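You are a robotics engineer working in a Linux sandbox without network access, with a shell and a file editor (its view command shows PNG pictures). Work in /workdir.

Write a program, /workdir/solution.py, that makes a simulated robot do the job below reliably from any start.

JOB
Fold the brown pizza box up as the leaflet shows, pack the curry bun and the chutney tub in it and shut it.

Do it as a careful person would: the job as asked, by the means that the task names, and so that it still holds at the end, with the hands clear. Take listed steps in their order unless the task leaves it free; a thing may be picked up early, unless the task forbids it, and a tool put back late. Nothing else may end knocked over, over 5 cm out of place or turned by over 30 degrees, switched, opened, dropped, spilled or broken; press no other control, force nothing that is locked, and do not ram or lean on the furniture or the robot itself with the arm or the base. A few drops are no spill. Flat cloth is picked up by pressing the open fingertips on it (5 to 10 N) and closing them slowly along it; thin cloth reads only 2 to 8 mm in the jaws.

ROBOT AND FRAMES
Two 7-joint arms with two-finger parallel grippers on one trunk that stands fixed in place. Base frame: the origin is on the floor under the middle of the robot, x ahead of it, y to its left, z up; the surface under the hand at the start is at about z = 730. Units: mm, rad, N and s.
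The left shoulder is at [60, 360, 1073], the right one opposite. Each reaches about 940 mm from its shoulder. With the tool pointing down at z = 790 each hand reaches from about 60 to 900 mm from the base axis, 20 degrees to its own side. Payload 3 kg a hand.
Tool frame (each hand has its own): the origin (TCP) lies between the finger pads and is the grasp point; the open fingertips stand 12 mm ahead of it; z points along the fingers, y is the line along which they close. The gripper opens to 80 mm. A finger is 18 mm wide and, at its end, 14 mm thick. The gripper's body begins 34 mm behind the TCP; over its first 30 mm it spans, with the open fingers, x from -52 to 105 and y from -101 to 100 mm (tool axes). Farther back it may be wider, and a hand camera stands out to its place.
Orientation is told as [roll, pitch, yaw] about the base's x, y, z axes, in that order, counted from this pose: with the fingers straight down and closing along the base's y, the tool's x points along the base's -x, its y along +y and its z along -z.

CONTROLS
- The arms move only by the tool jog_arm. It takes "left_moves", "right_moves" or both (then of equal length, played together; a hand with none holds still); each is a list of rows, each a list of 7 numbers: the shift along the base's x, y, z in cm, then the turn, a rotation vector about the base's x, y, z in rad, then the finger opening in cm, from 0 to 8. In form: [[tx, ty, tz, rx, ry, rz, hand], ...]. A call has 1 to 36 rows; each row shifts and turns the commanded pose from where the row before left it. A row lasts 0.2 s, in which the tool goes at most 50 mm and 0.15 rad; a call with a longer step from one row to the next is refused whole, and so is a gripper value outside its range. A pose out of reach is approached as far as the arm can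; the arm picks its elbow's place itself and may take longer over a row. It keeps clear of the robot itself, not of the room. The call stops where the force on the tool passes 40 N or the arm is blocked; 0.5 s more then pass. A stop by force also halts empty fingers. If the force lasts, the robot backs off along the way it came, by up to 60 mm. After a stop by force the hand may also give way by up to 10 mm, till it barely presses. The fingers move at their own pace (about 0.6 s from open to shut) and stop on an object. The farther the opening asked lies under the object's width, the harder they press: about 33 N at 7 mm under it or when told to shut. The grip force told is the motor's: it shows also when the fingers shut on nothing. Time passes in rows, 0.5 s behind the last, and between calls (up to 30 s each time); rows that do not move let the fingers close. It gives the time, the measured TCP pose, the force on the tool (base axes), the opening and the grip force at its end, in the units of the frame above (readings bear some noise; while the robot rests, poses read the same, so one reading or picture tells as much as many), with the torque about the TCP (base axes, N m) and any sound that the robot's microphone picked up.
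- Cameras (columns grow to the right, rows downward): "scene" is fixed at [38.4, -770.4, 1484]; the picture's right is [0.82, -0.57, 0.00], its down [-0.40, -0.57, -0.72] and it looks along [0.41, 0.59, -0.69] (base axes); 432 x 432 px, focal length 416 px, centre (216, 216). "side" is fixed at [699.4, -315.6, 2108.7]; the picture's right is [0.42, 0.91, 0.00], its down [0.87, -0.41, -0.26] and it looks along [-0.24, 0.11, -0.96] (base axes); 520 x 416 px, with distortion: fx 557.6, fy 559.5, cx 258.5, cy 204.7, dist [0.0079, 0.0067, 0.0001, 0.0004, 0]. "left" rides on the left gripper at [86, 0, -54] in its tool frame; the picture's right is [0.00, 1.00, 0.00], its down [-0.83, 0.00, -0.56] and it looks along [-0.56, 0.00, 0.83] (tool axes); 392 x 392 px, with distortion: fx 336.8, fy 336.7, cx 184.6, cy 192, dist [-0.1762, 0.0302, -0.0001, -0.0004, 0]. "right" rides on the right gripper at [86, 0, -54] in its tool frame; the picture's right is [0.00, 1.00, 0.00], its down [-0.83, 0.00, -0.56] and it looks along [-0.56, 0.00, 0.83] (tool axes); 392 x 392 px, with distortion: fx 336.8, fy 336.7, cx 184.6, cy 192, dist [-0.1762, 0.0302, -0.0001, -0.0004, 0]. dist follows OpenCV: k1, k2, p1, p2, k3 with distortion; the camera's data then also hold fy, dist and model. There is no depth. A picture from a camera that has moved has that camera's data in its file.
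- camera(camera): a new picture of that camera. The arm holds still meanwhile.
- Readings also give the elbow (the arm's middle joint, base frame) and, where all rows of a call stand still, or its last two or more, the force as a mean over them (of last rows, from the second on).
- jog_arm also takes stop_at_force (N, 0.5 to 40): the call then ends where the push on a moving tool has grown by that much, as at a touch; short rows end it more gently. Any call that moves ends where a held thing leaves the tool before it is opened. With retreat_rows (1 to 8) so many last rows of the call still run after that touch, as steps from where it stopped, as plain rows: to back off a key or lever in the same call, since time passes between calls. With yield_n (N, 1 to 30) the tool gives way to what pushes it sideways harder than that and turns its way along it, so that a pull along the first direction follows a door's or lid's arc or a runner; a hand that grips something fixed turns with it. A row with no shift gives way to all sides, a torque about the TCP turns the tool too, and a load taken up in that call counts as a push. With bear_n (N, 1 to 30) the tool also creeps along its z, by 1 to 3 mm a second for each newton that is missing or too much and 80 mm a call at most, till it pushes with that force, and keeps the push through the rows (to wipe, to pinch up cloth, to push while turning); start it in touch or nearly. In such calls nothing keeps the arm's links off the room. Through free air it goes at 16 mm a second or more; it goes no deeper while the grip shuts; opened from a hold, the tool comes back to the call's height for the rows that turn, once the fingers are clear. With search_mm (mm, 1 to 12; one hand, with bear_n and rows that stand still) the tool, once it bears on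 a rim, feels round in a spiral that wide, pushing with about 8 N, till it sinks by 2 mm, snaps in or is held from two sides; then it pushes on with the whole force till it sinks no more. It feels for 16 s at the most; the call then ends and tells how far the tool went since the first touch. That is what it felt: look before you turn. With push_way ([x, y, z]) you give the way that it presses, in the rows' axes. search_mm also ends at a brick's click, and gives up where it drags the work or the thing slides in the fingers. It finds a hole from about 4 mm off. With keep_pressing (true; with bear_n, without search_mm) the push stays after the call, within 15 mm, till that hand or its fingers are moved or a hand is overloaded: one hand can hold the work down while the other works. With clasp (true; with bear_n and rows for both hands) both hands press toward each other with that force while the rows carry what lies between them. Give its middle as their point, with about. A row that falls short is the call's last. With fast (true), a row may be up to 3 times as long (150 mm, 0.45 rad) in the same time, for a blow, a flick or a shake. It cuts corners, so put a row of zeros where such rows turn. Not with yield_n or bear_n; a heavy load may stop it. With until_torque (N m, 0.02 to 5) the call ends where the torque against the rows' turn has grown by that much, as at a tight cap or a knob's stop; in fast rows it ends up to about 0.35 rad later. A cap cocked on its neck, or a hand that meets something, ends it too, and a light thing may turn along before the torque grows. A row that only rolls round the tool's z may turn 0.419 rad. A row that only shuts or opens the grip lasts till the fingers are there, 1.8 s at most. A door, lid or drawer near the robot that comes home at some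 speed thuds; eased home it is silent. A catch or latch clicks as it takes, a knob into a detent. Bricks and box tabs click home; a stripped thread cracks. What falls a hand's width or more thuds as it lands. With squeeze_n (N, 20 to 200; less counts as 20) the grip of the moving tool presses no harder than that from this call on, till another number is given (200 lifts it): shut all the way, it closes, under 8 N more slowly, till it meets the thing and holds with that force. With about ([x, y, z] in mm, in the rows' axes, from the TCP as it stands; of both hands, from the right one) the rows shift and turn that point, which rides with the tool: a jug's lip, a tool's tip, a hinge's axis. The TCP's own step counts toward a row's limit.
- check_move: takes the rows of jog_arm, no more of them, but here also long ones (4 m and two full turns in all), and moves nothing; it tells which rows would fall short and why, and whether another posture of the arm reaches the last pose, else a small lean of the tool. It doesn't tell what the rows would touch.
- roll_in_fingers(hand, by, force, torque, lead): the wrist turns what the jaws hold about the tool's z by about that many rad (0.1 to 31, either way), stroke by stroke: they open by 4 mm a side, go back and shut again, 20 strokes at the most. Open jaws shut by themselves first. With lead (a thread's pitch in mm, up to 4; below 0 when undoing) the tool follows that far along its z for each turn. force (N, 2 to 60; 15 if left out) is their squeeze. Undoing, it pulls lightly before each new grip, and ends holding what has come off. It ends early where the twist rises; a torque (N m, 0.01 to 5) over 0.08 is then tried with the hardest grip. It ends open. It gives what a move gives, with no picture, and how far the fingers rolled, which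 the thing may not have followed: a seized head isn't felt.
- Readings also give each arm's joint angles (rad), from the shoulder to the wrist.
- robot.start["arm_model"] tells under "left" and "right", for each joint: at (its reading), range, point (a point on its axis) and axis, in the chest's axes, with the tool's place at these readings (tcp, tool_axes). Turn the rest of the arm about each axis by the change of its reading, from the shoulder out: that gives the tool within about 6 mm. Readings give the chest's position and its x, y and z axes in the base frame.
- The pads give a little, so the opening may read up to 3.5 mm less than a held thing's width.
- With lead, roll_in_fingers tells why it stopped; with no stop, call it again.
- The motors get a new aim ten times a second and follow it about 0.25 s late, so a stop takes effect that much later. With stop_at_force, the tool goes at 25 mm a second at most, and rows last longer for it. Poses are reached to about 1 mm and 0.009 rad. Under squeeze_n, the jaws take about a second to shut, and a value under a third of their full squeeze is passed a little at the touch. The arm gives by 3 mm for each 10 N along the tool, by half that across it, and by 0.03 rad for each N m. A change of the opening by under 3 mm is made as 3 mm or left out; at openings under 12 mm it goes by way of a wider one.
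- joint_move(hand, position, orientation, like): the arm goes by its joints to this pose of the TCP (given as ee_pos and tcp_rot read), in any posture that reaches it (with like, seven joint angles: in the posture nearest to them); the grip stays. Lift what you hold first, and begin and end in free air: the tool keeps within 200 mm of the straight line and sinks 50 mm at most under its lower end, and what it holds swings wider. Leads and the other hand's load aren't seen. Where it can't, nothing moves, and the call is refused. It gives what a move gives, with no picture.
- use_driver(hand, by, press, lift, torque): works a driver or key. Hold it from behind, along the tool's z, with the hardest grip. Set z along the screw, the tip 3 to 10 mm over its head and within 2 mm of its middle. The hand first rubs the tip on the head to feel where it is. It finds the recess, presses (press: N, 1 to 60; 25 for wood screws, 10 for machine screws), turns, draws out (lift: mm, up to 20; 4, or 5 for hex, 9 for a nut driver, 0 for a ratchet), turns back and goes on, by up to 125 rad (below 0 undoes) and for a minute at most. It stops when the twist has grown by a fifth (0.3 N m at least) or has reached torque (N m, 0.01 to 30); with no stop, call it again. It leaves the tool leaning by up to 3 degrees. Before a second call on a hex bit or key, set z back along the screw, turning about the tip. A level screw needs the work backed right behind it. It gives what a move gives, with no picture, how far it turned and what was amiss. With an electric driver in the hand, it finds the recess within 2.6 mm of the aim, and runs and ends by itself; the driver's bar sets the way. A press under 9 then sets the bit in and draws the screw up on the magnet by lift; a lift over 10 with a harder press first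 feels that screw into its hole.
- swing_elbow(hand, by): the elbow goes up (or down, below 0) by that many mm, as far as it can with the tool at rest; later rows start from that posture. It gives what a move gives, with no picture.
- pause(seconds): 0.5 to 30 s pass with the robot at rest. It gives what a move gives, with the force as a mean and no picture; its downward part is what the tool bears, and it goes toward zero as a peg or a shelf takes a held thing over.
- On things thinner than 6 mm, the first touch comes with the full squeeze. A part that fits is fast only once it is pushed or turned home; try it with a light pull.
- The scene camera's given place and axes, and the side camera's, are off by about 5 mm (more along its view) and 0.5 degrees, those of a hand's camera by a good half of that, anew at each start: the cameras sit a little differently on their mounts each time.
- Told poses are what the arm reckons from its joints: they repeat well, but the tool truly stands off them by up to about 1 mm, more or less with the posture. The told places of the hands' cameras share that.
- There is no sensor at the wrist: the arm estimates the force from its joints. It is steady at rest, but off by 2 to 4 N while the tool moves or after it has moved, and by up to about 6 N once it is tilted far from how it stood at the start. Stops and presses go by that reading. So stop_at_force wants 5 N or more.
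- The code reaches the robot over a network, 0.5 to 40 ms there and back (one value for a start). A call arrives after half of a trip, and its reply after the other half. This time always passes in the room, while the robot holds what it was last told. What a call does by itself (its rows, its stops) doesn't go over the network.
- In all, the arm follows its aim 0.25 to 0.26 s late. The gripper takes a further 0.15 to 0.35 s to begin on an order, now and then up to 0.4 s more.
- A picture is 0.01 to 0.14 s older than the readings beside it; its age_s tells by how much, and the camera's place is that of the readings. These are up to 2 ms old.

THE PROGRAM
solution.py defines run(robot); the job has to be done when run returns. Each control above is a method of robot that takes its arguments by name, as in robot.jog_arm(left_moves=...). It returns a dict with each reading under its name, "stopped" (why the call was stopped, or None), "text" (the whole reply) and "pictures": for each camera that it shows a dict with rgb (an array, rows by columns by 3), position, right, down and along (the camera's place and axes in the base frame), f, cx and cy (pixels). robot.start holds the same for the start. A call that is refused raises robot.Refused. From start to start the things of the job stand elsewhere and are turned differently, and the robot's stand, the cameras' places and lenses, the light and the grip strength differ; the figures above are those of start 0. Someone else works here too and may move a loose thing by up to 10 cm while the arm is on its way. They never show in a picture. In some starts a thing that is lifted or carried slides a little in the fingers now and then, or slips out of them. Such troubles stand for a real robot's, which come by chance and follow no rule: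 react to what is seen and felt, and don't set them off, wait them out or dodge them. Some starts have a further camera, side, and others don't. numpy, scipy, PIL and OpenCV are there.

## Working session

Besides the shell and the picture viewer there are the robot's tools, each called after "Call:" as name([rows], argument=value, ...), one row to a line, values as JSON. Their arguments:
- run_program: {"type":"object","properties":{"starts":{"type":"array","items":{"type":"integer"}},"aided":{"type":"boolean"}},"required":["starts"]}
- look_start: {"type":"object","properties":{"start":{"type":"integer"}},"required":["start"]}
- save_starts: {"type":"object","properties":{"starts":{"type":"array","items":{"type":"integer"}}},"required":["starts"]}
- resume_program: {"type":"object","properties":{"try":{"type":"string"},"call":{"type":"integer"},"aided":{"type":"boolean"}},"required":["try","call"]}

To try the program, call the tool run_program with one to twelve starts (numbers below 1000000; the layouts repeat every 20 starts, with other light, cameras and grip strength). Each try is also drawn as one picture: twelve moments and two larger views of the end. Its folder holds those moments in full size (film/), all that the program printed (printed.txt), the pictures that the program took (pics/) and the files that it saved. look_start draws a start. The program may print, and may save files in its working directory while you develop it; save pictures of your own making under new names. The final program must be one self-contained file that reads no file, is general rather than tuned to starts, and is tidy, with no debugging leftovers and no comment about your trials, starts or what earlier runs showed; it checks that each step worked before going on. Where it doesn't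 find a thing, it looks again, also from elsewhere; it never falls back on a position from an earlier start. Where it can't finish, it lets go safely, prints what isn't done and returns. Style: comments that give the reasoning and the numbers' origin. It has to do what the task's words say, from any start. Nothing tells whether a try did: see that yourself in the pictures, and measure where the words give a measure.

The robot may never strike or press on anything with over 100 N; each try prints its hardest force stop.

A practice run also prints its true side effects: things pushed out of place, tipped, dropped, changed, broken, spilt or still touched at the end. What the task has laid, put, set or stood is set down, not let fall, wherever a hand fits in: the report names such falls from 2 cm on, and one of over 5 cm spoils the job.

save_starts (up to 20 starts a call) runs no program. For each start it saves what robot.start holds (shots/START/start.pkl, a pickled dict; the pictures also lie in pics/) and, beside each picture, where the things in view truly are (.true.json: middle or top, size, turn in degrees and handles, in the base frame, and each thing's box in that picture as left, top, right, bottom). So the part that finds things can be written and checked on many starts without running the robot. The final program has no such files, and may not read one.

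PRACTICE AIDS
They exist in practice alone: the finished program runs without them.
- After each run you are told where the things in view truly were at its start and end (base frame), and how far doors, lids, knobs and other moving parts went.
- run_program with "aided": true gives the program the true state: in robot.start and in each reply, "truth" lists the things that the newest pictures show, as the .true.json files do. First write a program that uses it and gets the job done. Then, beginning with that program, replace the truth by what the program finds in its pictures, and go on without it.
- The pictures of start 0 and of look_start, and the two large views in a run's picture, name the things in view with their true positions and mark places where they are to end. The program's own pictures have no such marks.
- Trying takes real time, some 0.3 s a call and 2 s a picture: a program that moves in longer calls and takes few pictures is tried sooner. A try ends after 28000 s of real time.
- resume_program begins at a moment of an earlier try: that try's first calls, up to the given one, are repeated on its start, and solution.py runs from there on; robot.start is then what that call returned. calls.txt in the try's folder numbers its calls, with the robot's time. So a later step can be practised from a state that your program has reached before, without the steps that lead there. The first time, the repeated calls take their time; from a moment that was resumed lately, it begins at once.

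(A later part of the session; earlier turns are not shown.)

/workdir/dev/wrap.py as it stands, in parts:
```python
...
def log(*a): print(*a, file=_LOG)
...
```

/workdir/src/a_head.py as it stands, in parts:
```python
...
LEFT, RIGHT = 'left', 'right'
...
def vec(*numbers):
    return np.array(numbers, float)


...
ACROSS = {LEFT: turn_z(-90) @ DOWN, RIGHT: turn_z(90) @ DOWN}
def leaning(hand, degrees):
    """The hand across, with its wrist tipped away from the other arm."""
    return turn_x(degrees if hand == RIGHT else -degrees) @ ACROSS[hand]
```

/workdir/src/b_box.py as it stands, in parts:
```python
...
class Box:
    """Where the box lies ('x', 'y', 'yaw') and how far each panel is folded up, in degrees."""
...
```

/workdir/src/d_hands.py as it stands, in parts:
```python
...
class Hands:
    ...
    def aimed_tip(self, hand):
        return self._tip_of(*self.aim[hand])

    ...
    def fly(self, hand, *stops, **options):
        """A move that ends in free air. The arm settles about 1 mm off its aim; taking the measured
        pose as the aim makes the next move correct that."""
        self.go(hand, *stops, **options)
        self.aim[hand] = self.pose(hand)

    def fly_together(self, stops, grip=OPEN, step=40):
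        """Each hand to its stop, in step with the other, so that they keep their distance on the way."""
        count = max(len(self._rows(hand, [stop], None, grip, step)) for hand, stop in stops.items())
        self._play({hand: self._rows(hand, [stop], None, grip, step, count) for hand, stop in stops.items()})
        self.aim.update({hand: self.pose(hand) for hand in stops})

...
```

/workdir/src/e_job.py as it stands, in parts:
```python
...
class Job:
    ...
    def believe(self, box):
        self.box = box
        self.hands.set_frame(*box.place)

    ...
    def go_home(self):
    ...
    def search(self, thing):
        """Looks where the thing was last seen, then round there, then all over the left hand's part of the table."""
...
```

```bash
cd /workdir; grep -h "spot" runs/0[678]*/log.txt | cut -c1-22 | sort | uniq -c | sort -rn | head -20; grep -B3 -A1 "STOP" runs/084_start13/log.txt | head -8 | cut -c1-200; grep -n "check_move" dev/*.py | head -3
cat > tmp/study4.py <<'EOF'

import re
def _probe(self):
    H = self.hands
    self.believe(Box({'x': 450, 'y': -100})); self.go_home()
    nat, out = np.array([0.3, -0.2, -0.4, 2.3, -0.2, 0.9, -1.4]), np.array([1.68, -0.96, -1.52, 2.63, -1.2, 1.07, -0.47])
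    first = True
    for part in (0, 0.5, 0.75, 1.0):
        for fy, hv in ((-100, -53), (-50, -285)):
            H.POSTURE = {LEFT: H.POSTURE[LEFT], RIGHT: (nat + part * (out - nat)).tolist()}
            self.believe(Box({'x': 450, 'y': fy})); self.go_home()
            for lean in (0, 14):
                H.fly_together({RIGHT: ((10, hv, 60), leaning(RIGHT, lean)), LEFT: ((0, hv + 260, 100), ACROSS[LEFT])})
                H.fly(RIGHT, (10, hv, 16))
                res = []
                for u in (-85, 0, 85):
                    for w in (14, 50, 85, 115):
                        d1 = (vec(u, hv + 260, w) - H.aimed_tip(LEFT)) / 10
                        r = self.robot._r.check_move(left_moves=[[*map(float, d1), 0, 0, 0, 8]] + [[0, -2.0, 0, 0, 0, 0, 8]] * 9)
                        t = r['text']
                        if first: log(t); first = False
                        m = re.search(r'row (\d+): ([^;]*); short by ([\d.]+)', t)
                        res.append('%3.0f%s' % (260 - 20 * (int(m[1]) - 1) + float(m[3]), '' if 'other arm' in m[2] else '*') if m else ' ok')
                    res.append('|')
                log('@@ part', part, 'hv', hv, 'lean', lean, ' '.join(res), 'elbows', [np.array(H.reading[h + '_elbow']).round() for h in (LEFT, RIGHT)], np.round(np.array(H.reading['right_joint angles']) * 57))
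Job.steps = lambda self: [('probe', lambda: _probe(self))]
EOF
./mk tries=1 extra=tmp/study4.py
```

```text
      2     spots [ 400. -240.
      1     spots [ 485. -185.
      1     spots [ 452. -135.
      1     spots [ 450. -135.
      1     spots [ 395. -135.
      1     spots [ 385. -135.
      1     spot [450. -74.] {
      1     spot [450.  -74.1]
      1     spot [390.    8.2]
      1     spot [ 400.  -238.
      1     spot [ 385. -114.]
      1     spot [ 385.  -113.
[13] drag_up L(-95.3 62.3 2.5) F(-0 0 5) R(-0.0 -41.6 5.7) F(-5 -7 27)
[14] drag_up L(-85.5 63.0 2.0) F(-20 2 11) R(2.5 -41.0 5.8) F(-1 -5 26) box<513 -42 731 -38/0>
[15] drag_up L(-85.4 63.0 2.0) F(-19 2 10) R(2.5 -41.0 5.8) F(-1 -5 26)
[16] drag_up L(-80.3 64.3 13.1) F(-1 -0 -0) box<515 -43 731 -39/0> STOP stopped in row 5 (right hand): the force on the tool passed its limit at 40 N (the readings are from after the
!! stopped in row 5 (right hand): the force on the tool passed its limit at 40 N (the readings are from after the stop); the commanded pose is now the measured one
dev/b0.py:9:        r = robot.check_move(left_moves=rows); log(tag, len(rows), r['text'][:160])
dev/p1.py:4:        r = robot.check_move(**{h + '_moves': [[d[0], d[1], d[2], 0, 0, 0, 8]] * n})
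```

Call:
run_program(starts=[12])

```text
start 12: the program ran to its end; ended at 105 s after 260 calls; force stops 0; side effects: none; picture: runs/085_start12/film.png
truly, at the start (base frame, mm): brown pizza box middle [425.0, -134.0, 731.0], turned 177.0 degrees; curry bun middle [390.0, 137.0, 757.0], turned 112.0 degrees; brown pizza box inside top [425.0, -135.0, 733.0], turned 177.0 degrees; chutney tub middle [492.0, 179.0, 756.0], turned 112.0 degrees; pizza box leaflet middle [728.0, -242.0, 863.0], turned -90.0 degrees; brown pizza box left lid wing middle [513.0, -362.0, 731.0], turned to 0.0 degrees (shut 90.0, open 0.0); brown pizza box left back ear middle [528.0, -251.0, 731.0], turned to 0.0 degrees (shut 90.0, open 0.0); brown pizza box lid middle [415.0, -355.0, 731.0], turned to 0.0 degrees (shut 90.0, open 0.0); brown pizza box back wall middle [420.0, -247.0, 731.0], turned to -0.0 degrees (shut 90.0, open 0.0); brown pizza box left side middle [533.0, -139.0, 731.0], turned to 0.0 degrees (shut 90.0, open 0.0); brown pizza box lid flap middle [410.0, -458.0, 731.0], turned to 0.0 degrees (shut 90.0, open 0.0); serving board middle [427.0, 152.0, 736.0], turned 112.0 degrees; brown pizza box right lid wing middle [316.0, -353.0, 731.0], turned to 0.0 degrees (shut 90.0, open 0.0); brown pizza box right back ear middle [312.0, -241.0, 731.0], turned to 0.0 degrees (shut 90.0, open 0.0); brown pizza box left front ear middle [539.0, -24.0, 731.0], turned to -0.0 degrees (shut 90.0, open 0.0); brown pizza box inner wall middle [433.0, 29.0, 731.0], turned to 0.0 degrees (shut 90.0, open 0.0)
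truly, at the end (base frame, mm): brown pizza box middle [425.0, -134.0, 731.0], turned 177.0 degrees; curry bun middle [390.0, 137.0, 757.0], turned 112.0 degrees; brown pizza box inside top [425.0, -135.0, 733.0], turned 177.0 degrees; chutney tub middle [492.0, 179.0, 756.0], turned 112.0 degrees; brown pizza box lid middle [415.0, -355.0, 731.0], turned to 0.0 degrees (shut 90.0, open 0.0); brown pizza box left lid wing middle [513.0, -362.0, 731.0], turned to 0.0 degrees (shut 90.0, open 0.0); brown pizza box back wall middle [420.0, -247.0, 731.0], turned to -0.0 degrees (shut 90.0, open 0.0); brown pizza box left back ear middle [528.0, -251.0, 731.0], turned to 0.0 degrees (shut 90.0, open 0.0); brown pizza box front wall middle [431.0, -21.0, 731.0], turned to -0.0 degrees (shut 90.0, open 0.0); brown pizza box lid flap middle [410.0, -458.0, 731.0], turned to 0.0 degrees (shut 90.0, open 0.0); brown pizza box wall top middle [432.0, 4.0, 731.0], turned to 0.0 degrees (shut 90.0, open 0.0); brown pizza box right lid wing middle [316.0, -353.0, 731.0], turned to 0.0 degrees (shut 90.0, open 0.0); brown pizza box left front ear middle [539.0, -24.0, 731.0], turned to -0.0 degrees (shut 90.0, open 0.0); brown pizza box left side middle [533.0, -139.0, 731.0], turned to 0.0 degrees (shut 90.0, open 0.0); brown pizza box inner wall middle [433.0, 29.0, 731.0], turned to 0.0 degrees (shut 90.0, open 0.0); brown pizza box right back ear middle [312.0, -241.0, 731.0], turned to 0.0 degrees (shut 90.0, open 0.0)
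truly, parts that move: brown pizza box left lid wing turns from 90 (shut) to 0 (open) degrees: 0 at the start, 0 to 0 on the way, 0 at the end; brown pizza box left back ear turns from 90 (shut) to 0 (open) degrees: 0 at the start, 0 to 0 on the way, 0 at the end; brown pizza box lid turns from 90 (shut) to 0 (open) degrees: 0 at the start, 0 to 0 on the way, 0 at the end; brown pizza box back wall turns from 90 (shut) to 0 (open) degrees: -0 at the start, -0 to -0 on the way, -0 at the end; brown pizza box left side turns from 90 (shut) to 0 (open) degrees: 0 at the start, 0 to 0 on the way, 0 at the end; brown pizza box lid flap turns from 90 (shut) to 0 (open) degrees: 0 at the start, 0 to 0 on the way, 0 at the end; brown pizza box right lid wing turns from 90 (shut) to 0 (open) degrees: 0 at the start, 0 to 0 on the way, 0 at the end; brown pizza box right back ear turns from 90 (shut) to 0 (open) degrees: 0 at the start, 0 to 0 on the way, 0 at the end
The box is folded, packed and shut.
```

```bash
cd /workdir; grep -vE "^\[" runs/085_start12/log.txt | sed -E 's/array//g; s/\. +/ /g' | cut -c1-250 | head -40
```

```text
== probe t=0 elbows [([ 117.,  339., 1394.]), ([ 164., -353., 1383.])]
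left hand would fall short: row 9, 10 (row 9: the arm would meet the other arm; short by 10.0 mm and 0.0 rad; no clear posture reaches the last pose from here; it does with the tool turned by [-0.192, -0.192, 0.0] rad about the base axes)
@@ part 0 hv -53 lean 0 110 110 111 115 |  90  90  91 100 |  ok  ok  ok  ok | elbows [([ 238.,  378., 1346.]), ([ 252., -281., 1326.])] [ 20 25 5 143 -10 11 -54.]
@@ part 0 hv -53 lean 14 100 101 101 101 |  ok  ok  ok  ok |  ok  ok  ok  ok | elbows [([ 238.,  378., 1346.]), ([ 277., -345., 1316.])] [ -6 28 27 147 3 3 -74.]
@@ part 0 hv -285 lean 0 180 181 183 189 | 155 155 158 158 | 110 120 110 111 | elbows [([ 300.,  296., 1285.]), ([ 249., -338., 1338.])] [  8 21 -3 152 7 6 -92.]
@@ part 0 hv -285 lean 14 140 141 145 149 | 153 154 154 154 | 110 110 103 120 | elbows [([ 300.,  296., 1285.]), ([ 251., -406., 1334.])] [ -24 23 25 150 31 9 -120.]
@@ part 0.5 hv -53 lean 0  ok  ok  ok  ok |  91  93  91 100 |  ok  ok  ok  ok | elbows [([ 239.,  379., 1346.]), ([ 302., -428., 1281.])] [ 150 -39 -133 137 -67 30 -16.]
@@ part 0.5 hv -53 lean 14  ok  ok  ok  ok |  ok  ok  ok  ok |  ok  ok  ok  ok | elbows [([ 239.,  379., 1345.]), ([ 302., -485., 1253.])] [ 139 -46 -130 139 -71 20 -21.]
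@@ part 0.5 hv -285 lean 0  ok  ok  84  86 |  93  93  91 100 |  ok  ok  ok  ok | elbows [([ 299.,  296., 1286.]), ([ 243., -484., 1313.])] [ 132 -30 -141 146 -65 20 -39.]
@@ part 0.5 hv -285 lean 14  ok  ok  ok  ok |  ok  ok  ok  ok |  ok  ok  ok  ok | elbows [([ 300.,  295., 1285.]), ([ 226., -537., 1292.])] [ 119 -36 -135 148 -53 15 -59.]
@@ part 0.75 hv -53 lean 0  ok  ok  ok  ok |  91  91  91 100 |  ok  ok  ok  ok | elbows [([ 238.,  377., 1346.]), ([ 309., -473., 1251.])] [ 141 -47 -124 136 -75 39 -12.]
@@ part 0.75 hv -53 lean 14  ok  ok  ok  ok |  ok  ok  ok  ok |  ok  ok  ok  ok | elbows [([ 239.,  377., 1346.]), ([ 301., -516., 1229.])] [ 133 -52 -125 139 -79 26 -17.]
@@ part 0.75 hv -285 lean 0  ok  ok  ok  ok |  91  91  91 100 |  ok  ok  ok  ok | elbows [([ 299.,  297., 1286.]), ([ 213., -585., 1253.])] [ 109 -48 -120 144 -83 40 -31.]
@@ part 0.75 hv -285 lean 14  ok  ok  ok  ok |  ok  ok  ok  ok |  ok  ok  ok  ok | elbows [([ 300.,  297., 1286.]), ([ 183., -624., 1220.])] [ 101 -54 -121 144 -78 33 -44.]
@@ part 1.0 hv -53 lean 0  ok  ok  ok  ok |  91  91  90 100 |  ok  ok  ok  ok | elbows [([ 239.,  379., 1345.]), ([ 312., -515., 1211.])] [ 133 -57 -117 136 -83 48 -10.]
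@@ part 1.0 hv -53 lean 14  ok  ok  ok  ok |  ok  ok  ok  ok |  ok  ok  ok  ok | elbows [([ 239.,  379., 1346.]), ([ 294., -559., 1183.])] [ 125 -62 -119 138 -87 37 -15.]
@@ part 1.0 hv -285 lean 0  ok  ok  ok  ok |  93  93  93 100 |  ok  ok  ok  ok | elbows [([ 300.,  297., 1285.]), ([ 197., -621., 1213.])] [ 102 -57 -115 144 -89 49 -30.]
@@ part 1.0 hv -285 lean 14  ok  ok  ok  ok |  ok  ok  ok  ok |  ok  ok  ok  ok | elbows [([ 300.,  296., 1285.]), ([ 161., -651., 1181.])] [  95 -63 -117 144 -83 42 -43.]
real time 205 s
```

```bash
cd /workdir; cp -r src tmp/src_bak4; cat src/c_sight.py | sed -n 1,253p
```

```text
# ---------------------------------------------------------------------------------------- seeing

class Camera:
    """What is learnt about a hand camera: its colour cast and how far it sits off its told place."""

    MOUNT_ERROR = vec(3, 3, 3, 0.005, 0.005, 0.005)     # mm and rad: a good half of 5 mm and 0.5 degrees

    def __init__(self):
        self.gains = None
        self.offset = np.zeros(6)

    def balance(self, rgb):
        """The table is grey and fills most of the first picture: make it so."""
        rgb = np.asarray(rgb, np.float32)
        if self.gains is None:
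            top = rgb.max(axis=2)
            pale = rgb[(top > 60) & (top < 240) & (rgb.min(axis=2) > 0.72 * top)]
            self.gains = np.median(pale[:, 1:2] / pale, axis=0)
        return rgb * self.gains


def hand_blocks(opening, own):
    """Blocks in the tool frame (low and high corner) that enclose a hand, with a few mm to spare."""
    blocks = [((-13, opening / 2 - 4, -15), (13, opening / 2 + 19, 16)),
              ((-15, opening / 2 - 4, -45), (15, opening / 2 + 32, -15))]
    blocks += [((x0, -y1, z0), (x1, -y0, z1)) for (x0, y0, z0), (x1, y1, z1) in blocks]
    return blocks if own else blocks + [((-55, -105, -110), (110, 105, -30)), ((-110, -110, -400), (110, 110, -110))]


def card_coloured(rgb):
    """Card has about 35 % less blue than green (less so where the picture is nearly burnt out) and 20 % less
    green than red. The table and the leaflet are paler, the board and the floor redder."""
    red, green, blue = np.moveaxis(rgb, -1, 0)
    return (green - blue > np.minimum(0.17 * green + 3, 25)) & (green > 0.66 * red) & (green < 1.05 * red)


class Picture:
    """A hand camera's picture, with the places of both hands at that moment."""

    def __init__(self, camera, data, hands):
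        self.camera = camera
        self.rgb = camera.balance(data['rgb'])
        self.yellow = self.rgb[..., 1] - self.rgb[..., 2]
        self.told_eye = vec(*data['position'])
        self.told_axes = np.column_stack([data['right'], data['down'], data['along']])
        self.focal, self.centre = vec(data['f'], data['fy']), vec(data['cx'], data['cy']) - 0.5
        self.lens = vec(*data['dist'])
        self.hands = hands      # (TCP, tool axes, blocks) of each

    def view(self):
        offset = self.camera.offset
        return self.told_eye + self.told_axes @ offset[:3], self.told_axes @ cv2.Rodrigues(offset[3:])[0]

    def project(self, points):
        """Columns and rows of points; far off the picture for those that are out of view."""
        eye, axes = self.view()
        x, y, z = np.moveaxis((points - eye) @ axes, -1, 0)
        ahead = np.hypot(x, y) < 1.1 * z
        x, y = x / np.where(ahead, z, np.inf), y / np.where(ahead, z, np.inf)
        k1, k2, p1, p2, k3 = self.lens
        r2 = x * x + y * y
        scale = 1 + r2 * (k1 + r2 * (k2 + r2 * k3))
        bent = np.stack([x * scale + 2 * p1 * x * y + p2 * (r2 + 2 * x * x),
                         y * scale + 2 * p2 * x * y + p1 * (r2 + 2 * y * y)], axis=-1)
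        return np.where(ahead[..., None], self.centre + self.focal * bent, -1e3)

    def rays(self, pixels):
        matrix = np.array([[self.focal[0], 0, self.centre[0]], [0, self.focal[1], self.centre[1]], [0, 0, 1]])
        flat = cv2.undistortPoints(np.asarray(pixels, float).reshape(-1, 1, 2), matrix, self.lens)[:, 0]
        return unit(np.column_stack([flat, np.ones(len(flat))]) @ self.view()[1].T)

    def hidden(self, rays):
        """Which of the rays meet a hand."""
        hit = np.zeros(rays.shape[:-1], bool)
        for tcp, tool, blocks in self.hands:
            eye, own_rays = tool.T @ (self.view()[0] - tcp), rays @ tool + 1e-12
            for low, high in blocks:
                a, b = (low - eye) / own_rays, (high - eye) / own_rays
                hit |= np.maximum(np.minimum(a, b).max(axis=-1), 0) < np.maximum(a, b).min(axis=-1)
        return hit

    def within(self, pixels, margin=1):
        return ((pixels > margin) & (pixels < np.array(self.yellow.shape[::-1]) - 1 - margin)).all(axis=-1)

    def grid(self, step=4):
        """Rays through a grid of pixels that no hand hides, and whether each shows card."""
        rows, columns = np.mgrid[step // 2:self.rgb.shape[0]:step, step // 2:self.rgb.shape[1]:step].reshape(2, -1)
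        rays = self.rays(np.column_stack([columns, rows]))
        clear = ~self.hidden(rays)
        return rays[clear], card_coloured(self.rgb[rows, columns])[clear]


def sample(image, pixels):
    return cv2.remap(image, pixels.astype(np.float32), None, cv2.INTER_LINEAR, borderMode=cv2.BORDER_REPLICATE)


class Outline:
    """The points of a box's rim that stand out against the background in one picture, each matched
    with the place nearby where the card's colour really ends."""

    def __init__(self, box, picture, reach):
        self.picture = picture
        eye = picture.view()[0]
        owners, own_points, along, outward = [], [], [], []
        for index, (name, turn, shift, own_eye, height) in enumerate(box.faces(eye)):
            panel = PANELS[name]
            owners.append(np.full(len(panel.rim), index))
            own_points.append(np.column_stack([panel.rim, np.full(len(panel.rim), height)]))
            outward.append(panel.outward @ turn[:, :2].T)
            along.append(np.cross(outward[-1], turn[:, 2]))
        self.owners, self.own_points, along, outward = map(np.concatenate, (owners, own_points, along, outward))

        points = self.points(box)
        pixels, rays = picture.project(points), unit(points - eye)
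        aside = unit(np.cross(rays, along))
        aside *= np.sign((aside * outward).sum(axis=1, keepdims=True))
        pixel, gap = 1 / picture.focal[0], 5 / np.linalg.norm(points - eye, axis=1, keepdims=True)
        keep = picture.within(pixels, 4) & box.covers(eye, rays - 3 * pixel * aside)
        for angle in (pixel, gap / 2, gap, 5 * pixel):      # slits under 5 mm show no background
            keep &= ~box.covers(eye, rays + angle * aside)
        keep &= ~picture.hidden(rays)
        self.owners, self.own_points, pixels = self.owners[keep], self.own_points[keep], pixels[keep]
        self.normals = unit((picture.project(points + along)[keep] - pixels) @ [[0, -1], [1, 0]])
        self.normals *= np.sign((self.normals * (picture.project(points + aside)[keep] - pixels)).sum(axis=1, keepdims=True))
        self.targets, self.found = self._match(pixels, reach) if keep.any() else (pixels, np.zeros(0, bool))

    def _match(self, pixels, reach):
        """The steepest fall of yellow along each normal, within reach pixels."""
        steps = np.arange(-reach - 3, reach + 3.1, 0.5)
        profile = sample(self.picture.yellow, pixels[:, None] + steps[:, None] * self.normals[:, None])
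        fall = cv2.filter2D(profile, -1, np.array([[1, 2, 2, 1.5, 0, -1.5, -2, -2, -1]]) / 6.5)
        best = 6 + np.argmax(fall[:, 6:-6] * (1 - 0.3 * (steps[6:-6] / reach) ** 2), axis=1)
        before, peak, after = (fall[np.arange(len(best)), best + i] for i in (-1, 0, 1))
        fine = np.clip(0.25 * (after - before) / np.maximum(2 * peak - before - after, 1e-3), -0.5, 0.5)
        targets = pixels + (steps[best] + fine)[:, None] * self.normals
        inside = sample(self.picture.rgb, (targets - 2.5 * self.normals)[:, None])[:, 0]
        return targets, card_coloured(inside) & (peak > 0.3 * (inside[:, 1] - inside[:, 2])) & (peak > 6)

    def points(self, box):
        turns, shifts = map(np.array, zip(*box.frames().values()))
        return np.einsum('nij,nj->ni', turns[self.owners], self.own_points) + shifts[self.owners]

    def misses(self, box):
        """How many pixels the matched points lie off the rim of this box."""
        return ((self.picture.project(self.points(box)) - self.targets) * self.normals).sum(axis=1)[self.found]


def fit_box(box, pictures, loose, cameras=(), reaches=(16, 8, 4, 3)):
    """Fits the values named in loose (name: how far it may be off) and the given cameras' offsets to the
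    pictures. Returns the box and the share of its rim that then lies on an edge."""
    names = list(loose)
    guess = np.concatenate([[box[name] for name in names], np.zeros(6 * len(cameras))])
    spread = np.concatenate([[loose[name] for name in names], *[Camera.MOUNT_ERROR] * len(cameras)])
    values = np.concatenate([guess[:len(names)], *[camera.offset for camera in cameras]])

    def take(values):
        for camera, offset in zip(cameras, values[len(names):].reshape(-1, 6)):
            camera.offset = offset.copy()
        return box.but(zip(names, values))

    for reach in reaches:
        outlines = [Outline(take(values), picture, reach) for picture in pictures]

        def errors(values):
            # Neighbouring points err alike, so each counts less than its own 0.3 pixel would suggest.
            trial = take(values)
            misses = np.concatenate([outline.misses(trial) for outline in outlines])
            return np.concatenate([misses / (1 + (4 * misses / reach) ** 2) ** 0.4, (values - guess) / spread])

        values = least_squares(errors, values, x_scale=spread, max_nfev=12).x
    box = take(values)
    on_edge = sum((np.abs(outline.misses(box)) < 2).sum() for outline in outlines)
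    return box, on_edge / max(sum(len(outline.found) for outline in outlines), 100)


def agreement(box, grids):
    """Pixels of card that this box would cover, less those of background that it would."""
    return sum((2 * card[box.covers(eye, rays)] - 1).sum() for eye, rays, card in grids)


def sweep(box, pictures, choices):
    """Each choice lists changes to the box. Makes, choice by choice, the one that agrees best with the
    pictures; of equally good ones the smallest."""
    grids = [(picture.view()[0], *picture.grid()) for picture in pictures]
    for changes in choices:
        box = box.but(max(changes, key=lambda change: agreement(box.but(change), grids)
                          - 0.1 * sum(abs(value - box[name]) for name, value in change.items())))
    return box


class TopView:
    """Several pictures laid out on the table's plane: rows run along x, columns along y."""

    CELL = 2.0
    CORNER = vec(100, -800)
    SHAPE = (400, 700)

    def __init__(self, pictures, height=0.0):
        self.places = self.CORNER + self.CELL * np.moveaxis(np.indices(self.SHAPE), 0, -1)
        points = np.dstack([self.places, np.full(self.SHAPE, TABLE_Z + height)])
        self.rgb, self.contrast = np.zeros((*self.SHAPE, 3), np.float32), np.zeros(self.SHAPE, np.float32)
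        nearest = np.full(self.SHAPE, np.inf)
        for picture in pictures:
            rays, pixels = points - picture.view()[0], picture.project(points)
            distance = np.linalg.norm(rays, axis=-1)
            better = picture.within(pixels, 3) & (distance < nearest)
            better[better] = ~picture.hidden(rays[better])
            nearest[better] = distance[better]
            self.rgb[better] = sample(picture.rgb, pixels)[better]
            # Change of brightness across 3 pixels, as a share of it: the same in light and shade.
            grey = np.log(cv2.GaussianBlur(picture.rgb[..., 1], (0, 0), 1.0) + 25)
            self.contrast[better] = sample(cv2.morphologyEx(grey, cv2.MORPH_GRADIENT, np.ones((3, 3))), pixels)[better]
        self.seen = np.isfinite(nearest)

    def footprint(self, box):
        """Cells under the box."""
        mask = np.zeros(self.SHAPE, np.uint8)
        for name, (turn, shift) in box.frames().items():
            corners = PANELS[name].corners @ turn[:2, :2].T + shift[:2]
            cv2.fillConvexPoly(mask, np.rint((corners - self.CORNER) / self.CELL).astype(np.int32)[:, ::-1], 1)
        return mask

    def find_box(self, box):
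        """The place where the box, folded as given, covers most card and has least round it."""
        card = np.where(card_coloured(self.rgb), 1, -1).astype(np.float32) * self.seen
        half = 190      # cells: the blank reaches 350 mm from the middle of its base
        card = cv2.copyMakeBorder(card, half, half, half, half, cv2.BORDER_CONSTANT, value=0)
        x, y = self.CORNER + self.CELL * half

        def best_at(yaw):
            inner = self.footprint(box.but({'x': x, 'y': y, 'yaw': yaw}))[:2 * half + 1, :2 * half + 1]
            pattern = 2.0 * inner - cv2.dilate(inner, np.ones((21, 21)))
            _, score, _, (column, row) = cv2.minMaxLoc(cv2.matchTemplate(card, pattern.astype(np.float32), cv2.TM_CCORR))
            return score, *self.places[row, column], yaw

        rough = max(map(best_at, range(-180, 180, 6)))[3]
        return box.but(zip(Box.PLACE, max(map(best_at, range(rough - 4, rough + 5)))[1:]))

    def table_edge(self):
        """The x at which the grey table begins."""
        grey = self.seen & (self.rgb.min(axis=2) > 0.75 * self.rgb.max(axis=2)) & (self.rgb[..., 1] > 60)
        table = (grey | card_coloured(self.rgb)).sum(axis=1) > 0.6 * self.seen.sum(axis=1)
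        deep = np.convolve(table, np.ones(30), 'valid') == 30
        return self.places[np.argmax(deep), 0, 0]

    def clutter(self, box):
        """Places of the sharp edges on the table that are not the box's own; shadows are softer."""
        sharp = (self.contrast > 0.16) & ~cv2.dilate(self.footprint(box), np.ones((9, 9))).astype(bool)
        sharp &= self.places[..., 0] > self.table_edge() + 12
        _, labels, stats, _ = cv2.connectedComponentsWithStats(sharp.astype(np.uint8))
        return self.places[sharp & (stats[labels, cv2.CC_STAT_AREA] > 15)]
```

```bash
cd /workdir; cat src/c_things.py; sed -n '/def drag_up/,/def fold_side/p' tmp/src_bak1/e_job.py; sed -n '/def pry/,/def bend/p' tmp/src_bak1/e_job.py | head -40
```

```text
# ------------------------------------------------------------------------------- the bun and the tub

def bun_coloured(rgb):
    """The crust has hardly any blue; board and card have over half as much as green, the floor little green."""
    red, green, blue = np.moveaxis(rgb, -1, 0)
    return (blue < 0.47 * green) & (green > 0.52 * red) & (green < 0.92 * red) & (green > 30)


def lid_coloured(rgb):
    red, green, blue = np.moveaxis(rgb, -1, 0)
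    return (green > 1.15 * red + 5) & (green > 1.12 * blue + 5)


class Thing:
    """A thing to pack. Its coloured part is close to an ellipsoid with the given half axes (the first one
    the longest), whose middle stands that high over the thing's foot. grip is the opening that holds it."""

    def __init__(self, name, coloured, half_axes, middle, grip):
        self.name, self.coloured, self.half_axes, self.middle, self.grip = name, coloured, vec(*half_axes), middle, grip

    def find(self, picture):
        """Foot (x, y, height over the table) and yaw of the patch that has the thing's shape, or None."""
        mask = self.coloured(cv2.GaussianBlur(picture.rgb, (0, 0), 1.0)).astype(np.uint8)
        mask = cv2.morphologyEx(mask, cv2.MORPH_OPEN, np.ones((3, 3)))
        fits = []
        for contour in cv2.findContours(mask, cv2.RETR_EXTERNAL, cv2.CHAIN_APPROX_NONE)[0]:
            if cv2.contourArea(contour) > 250:
                # Glare bites notches out of the patch: only points on its hull are on the true outline.
                hull, pixels = cv2.convexHull(contour), contour[:, 0].astype(float)
                pixels = pixels[[cv2.pointPolygonTest(hull, tuple(pixel), True) < 1.5 for pixel in pixels]]
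                rays = picture.rays(pixels)
                own = picture.within(pixels, 2) & ~picture.hidden(rays)
                if own.sum() > 0.6 * cv2.arcLength(hull, True) / 1.1:
                    fits.append(self._fit(picture.view()[0], rays[own]))
        fits = [(miss, place) for miss, place in fits if miss < 0.03 and -25 < place[2] < 40]
        return min(fits, key=lambda fit: fit[0])[1] if fits else None

    def _fit(self, eye, rays):
        """Squeezed so that the ellipsoid is a ball of radius 1, each ray of the outline grazes it."""
        def misses(place):
            squeeze = turn_z(place[3]) / self.half_axes
            to_middle = (place[:3] + (0, 0, TABLE_Z + self.middle) - eye) @ squeeze
            return np.linalg.norm(np.cross(unit(rays @ squeeze), to_middle), axis=1) - 1

        spots = eye[:2] + rays[:, :2] * (TABLE_Z + self.middle - eye[2]) / np.minimum(rays[:, 2:], -0.1)
        longest = np.linalg.eigh(np.cov(spots.T))[1][:, 1]
        guess = vec(*spots.mean(axis=0), 0, math.degrees(math.atan2(longest[1], longest[0])))
        fit = least_squares(misses, guess, loss='cauchy', f_scale=0.03, max_nfev=30)
        return np.median(np.abs(fit.fun)), fit.x


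BOARD = 12.0        # thickness of the serving board
# Squeezed to 47.3 mm the bun pushes back with under 2 N, far from the 7 N that dent it. The tub is 43 mm
# across under its lid.
BUN = Thing('curry bun', bun_coloured, (50.5, 26, 15), 15, grip=47.3)
TUB = Thing('chutney tub', lid_coloured, (23.5, 23.5, 4), 27, grip=41)
    def pry(self, edge, into, view_v):
        """Gets a flat panel off the table. The fingertip stands on the table beside it, is pressed against
        its cut edge and takes it up by friction. Let go at 48 degrees, the panel stays some degrees up."""
        hands, hand, depth = self.hands, edge.hand, edge.depth
        for more in (0, 1, -1, 2):
            if self.box[edge.panel] > 6:
                return
            hands.fly(hand, edge.at(depth + 7, 70), edge.at(depth + 7, 8), tool=edge.tool, grip=edge.grip, step=30)
            hands.go(hand, edge.at(depth + 6, 2.5), *[edge.at(depth + 6, up) for up in np.arange(1.6, -2.1, -0.9)], step=3)
            level = vec(0, 0, np.clip(hands.tip(hand)[2] - edge.at(0, 0)[2], -1, 1))
            bite = [edge.at(depth + 6, 0.8), edge.at(depth - 3.5, 0.8), edge.at(depth - 3.5, -2.5),
                    edge.at(depth - into - more, -2.5)]
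            hands.go(hand, *(bite + level), step=2.5)
            press = into + more - max(hands.force(hand) @ edge.outward - 21, 0) / 2     # 2 N a mm; stay well under 40
            hands.go(hand, *[edge.arc(angle, press + angle / 20, 2.5) + level for angle in range(6, 49, 7)], step=8)
            caught = (np.linalg.norm(hands.force(hand)) > 3.5
                      and np.linalg.norm(hands.tip(hand) - hands.aimed_tip(hand)) > 1.5)
            hands.go(hand, edge.at(depth + 6, 35), edge.at(depth + 6, 80), step=20)
            self.look_from(hand, view_v, {edge.panel: (0, 24)})
            if caught and self.box[edge.panel] > 2:
                return
        raise Failed('its edge does not come off the table')

    def bend(self, edge, top, under, dwell=0, press=()):
```

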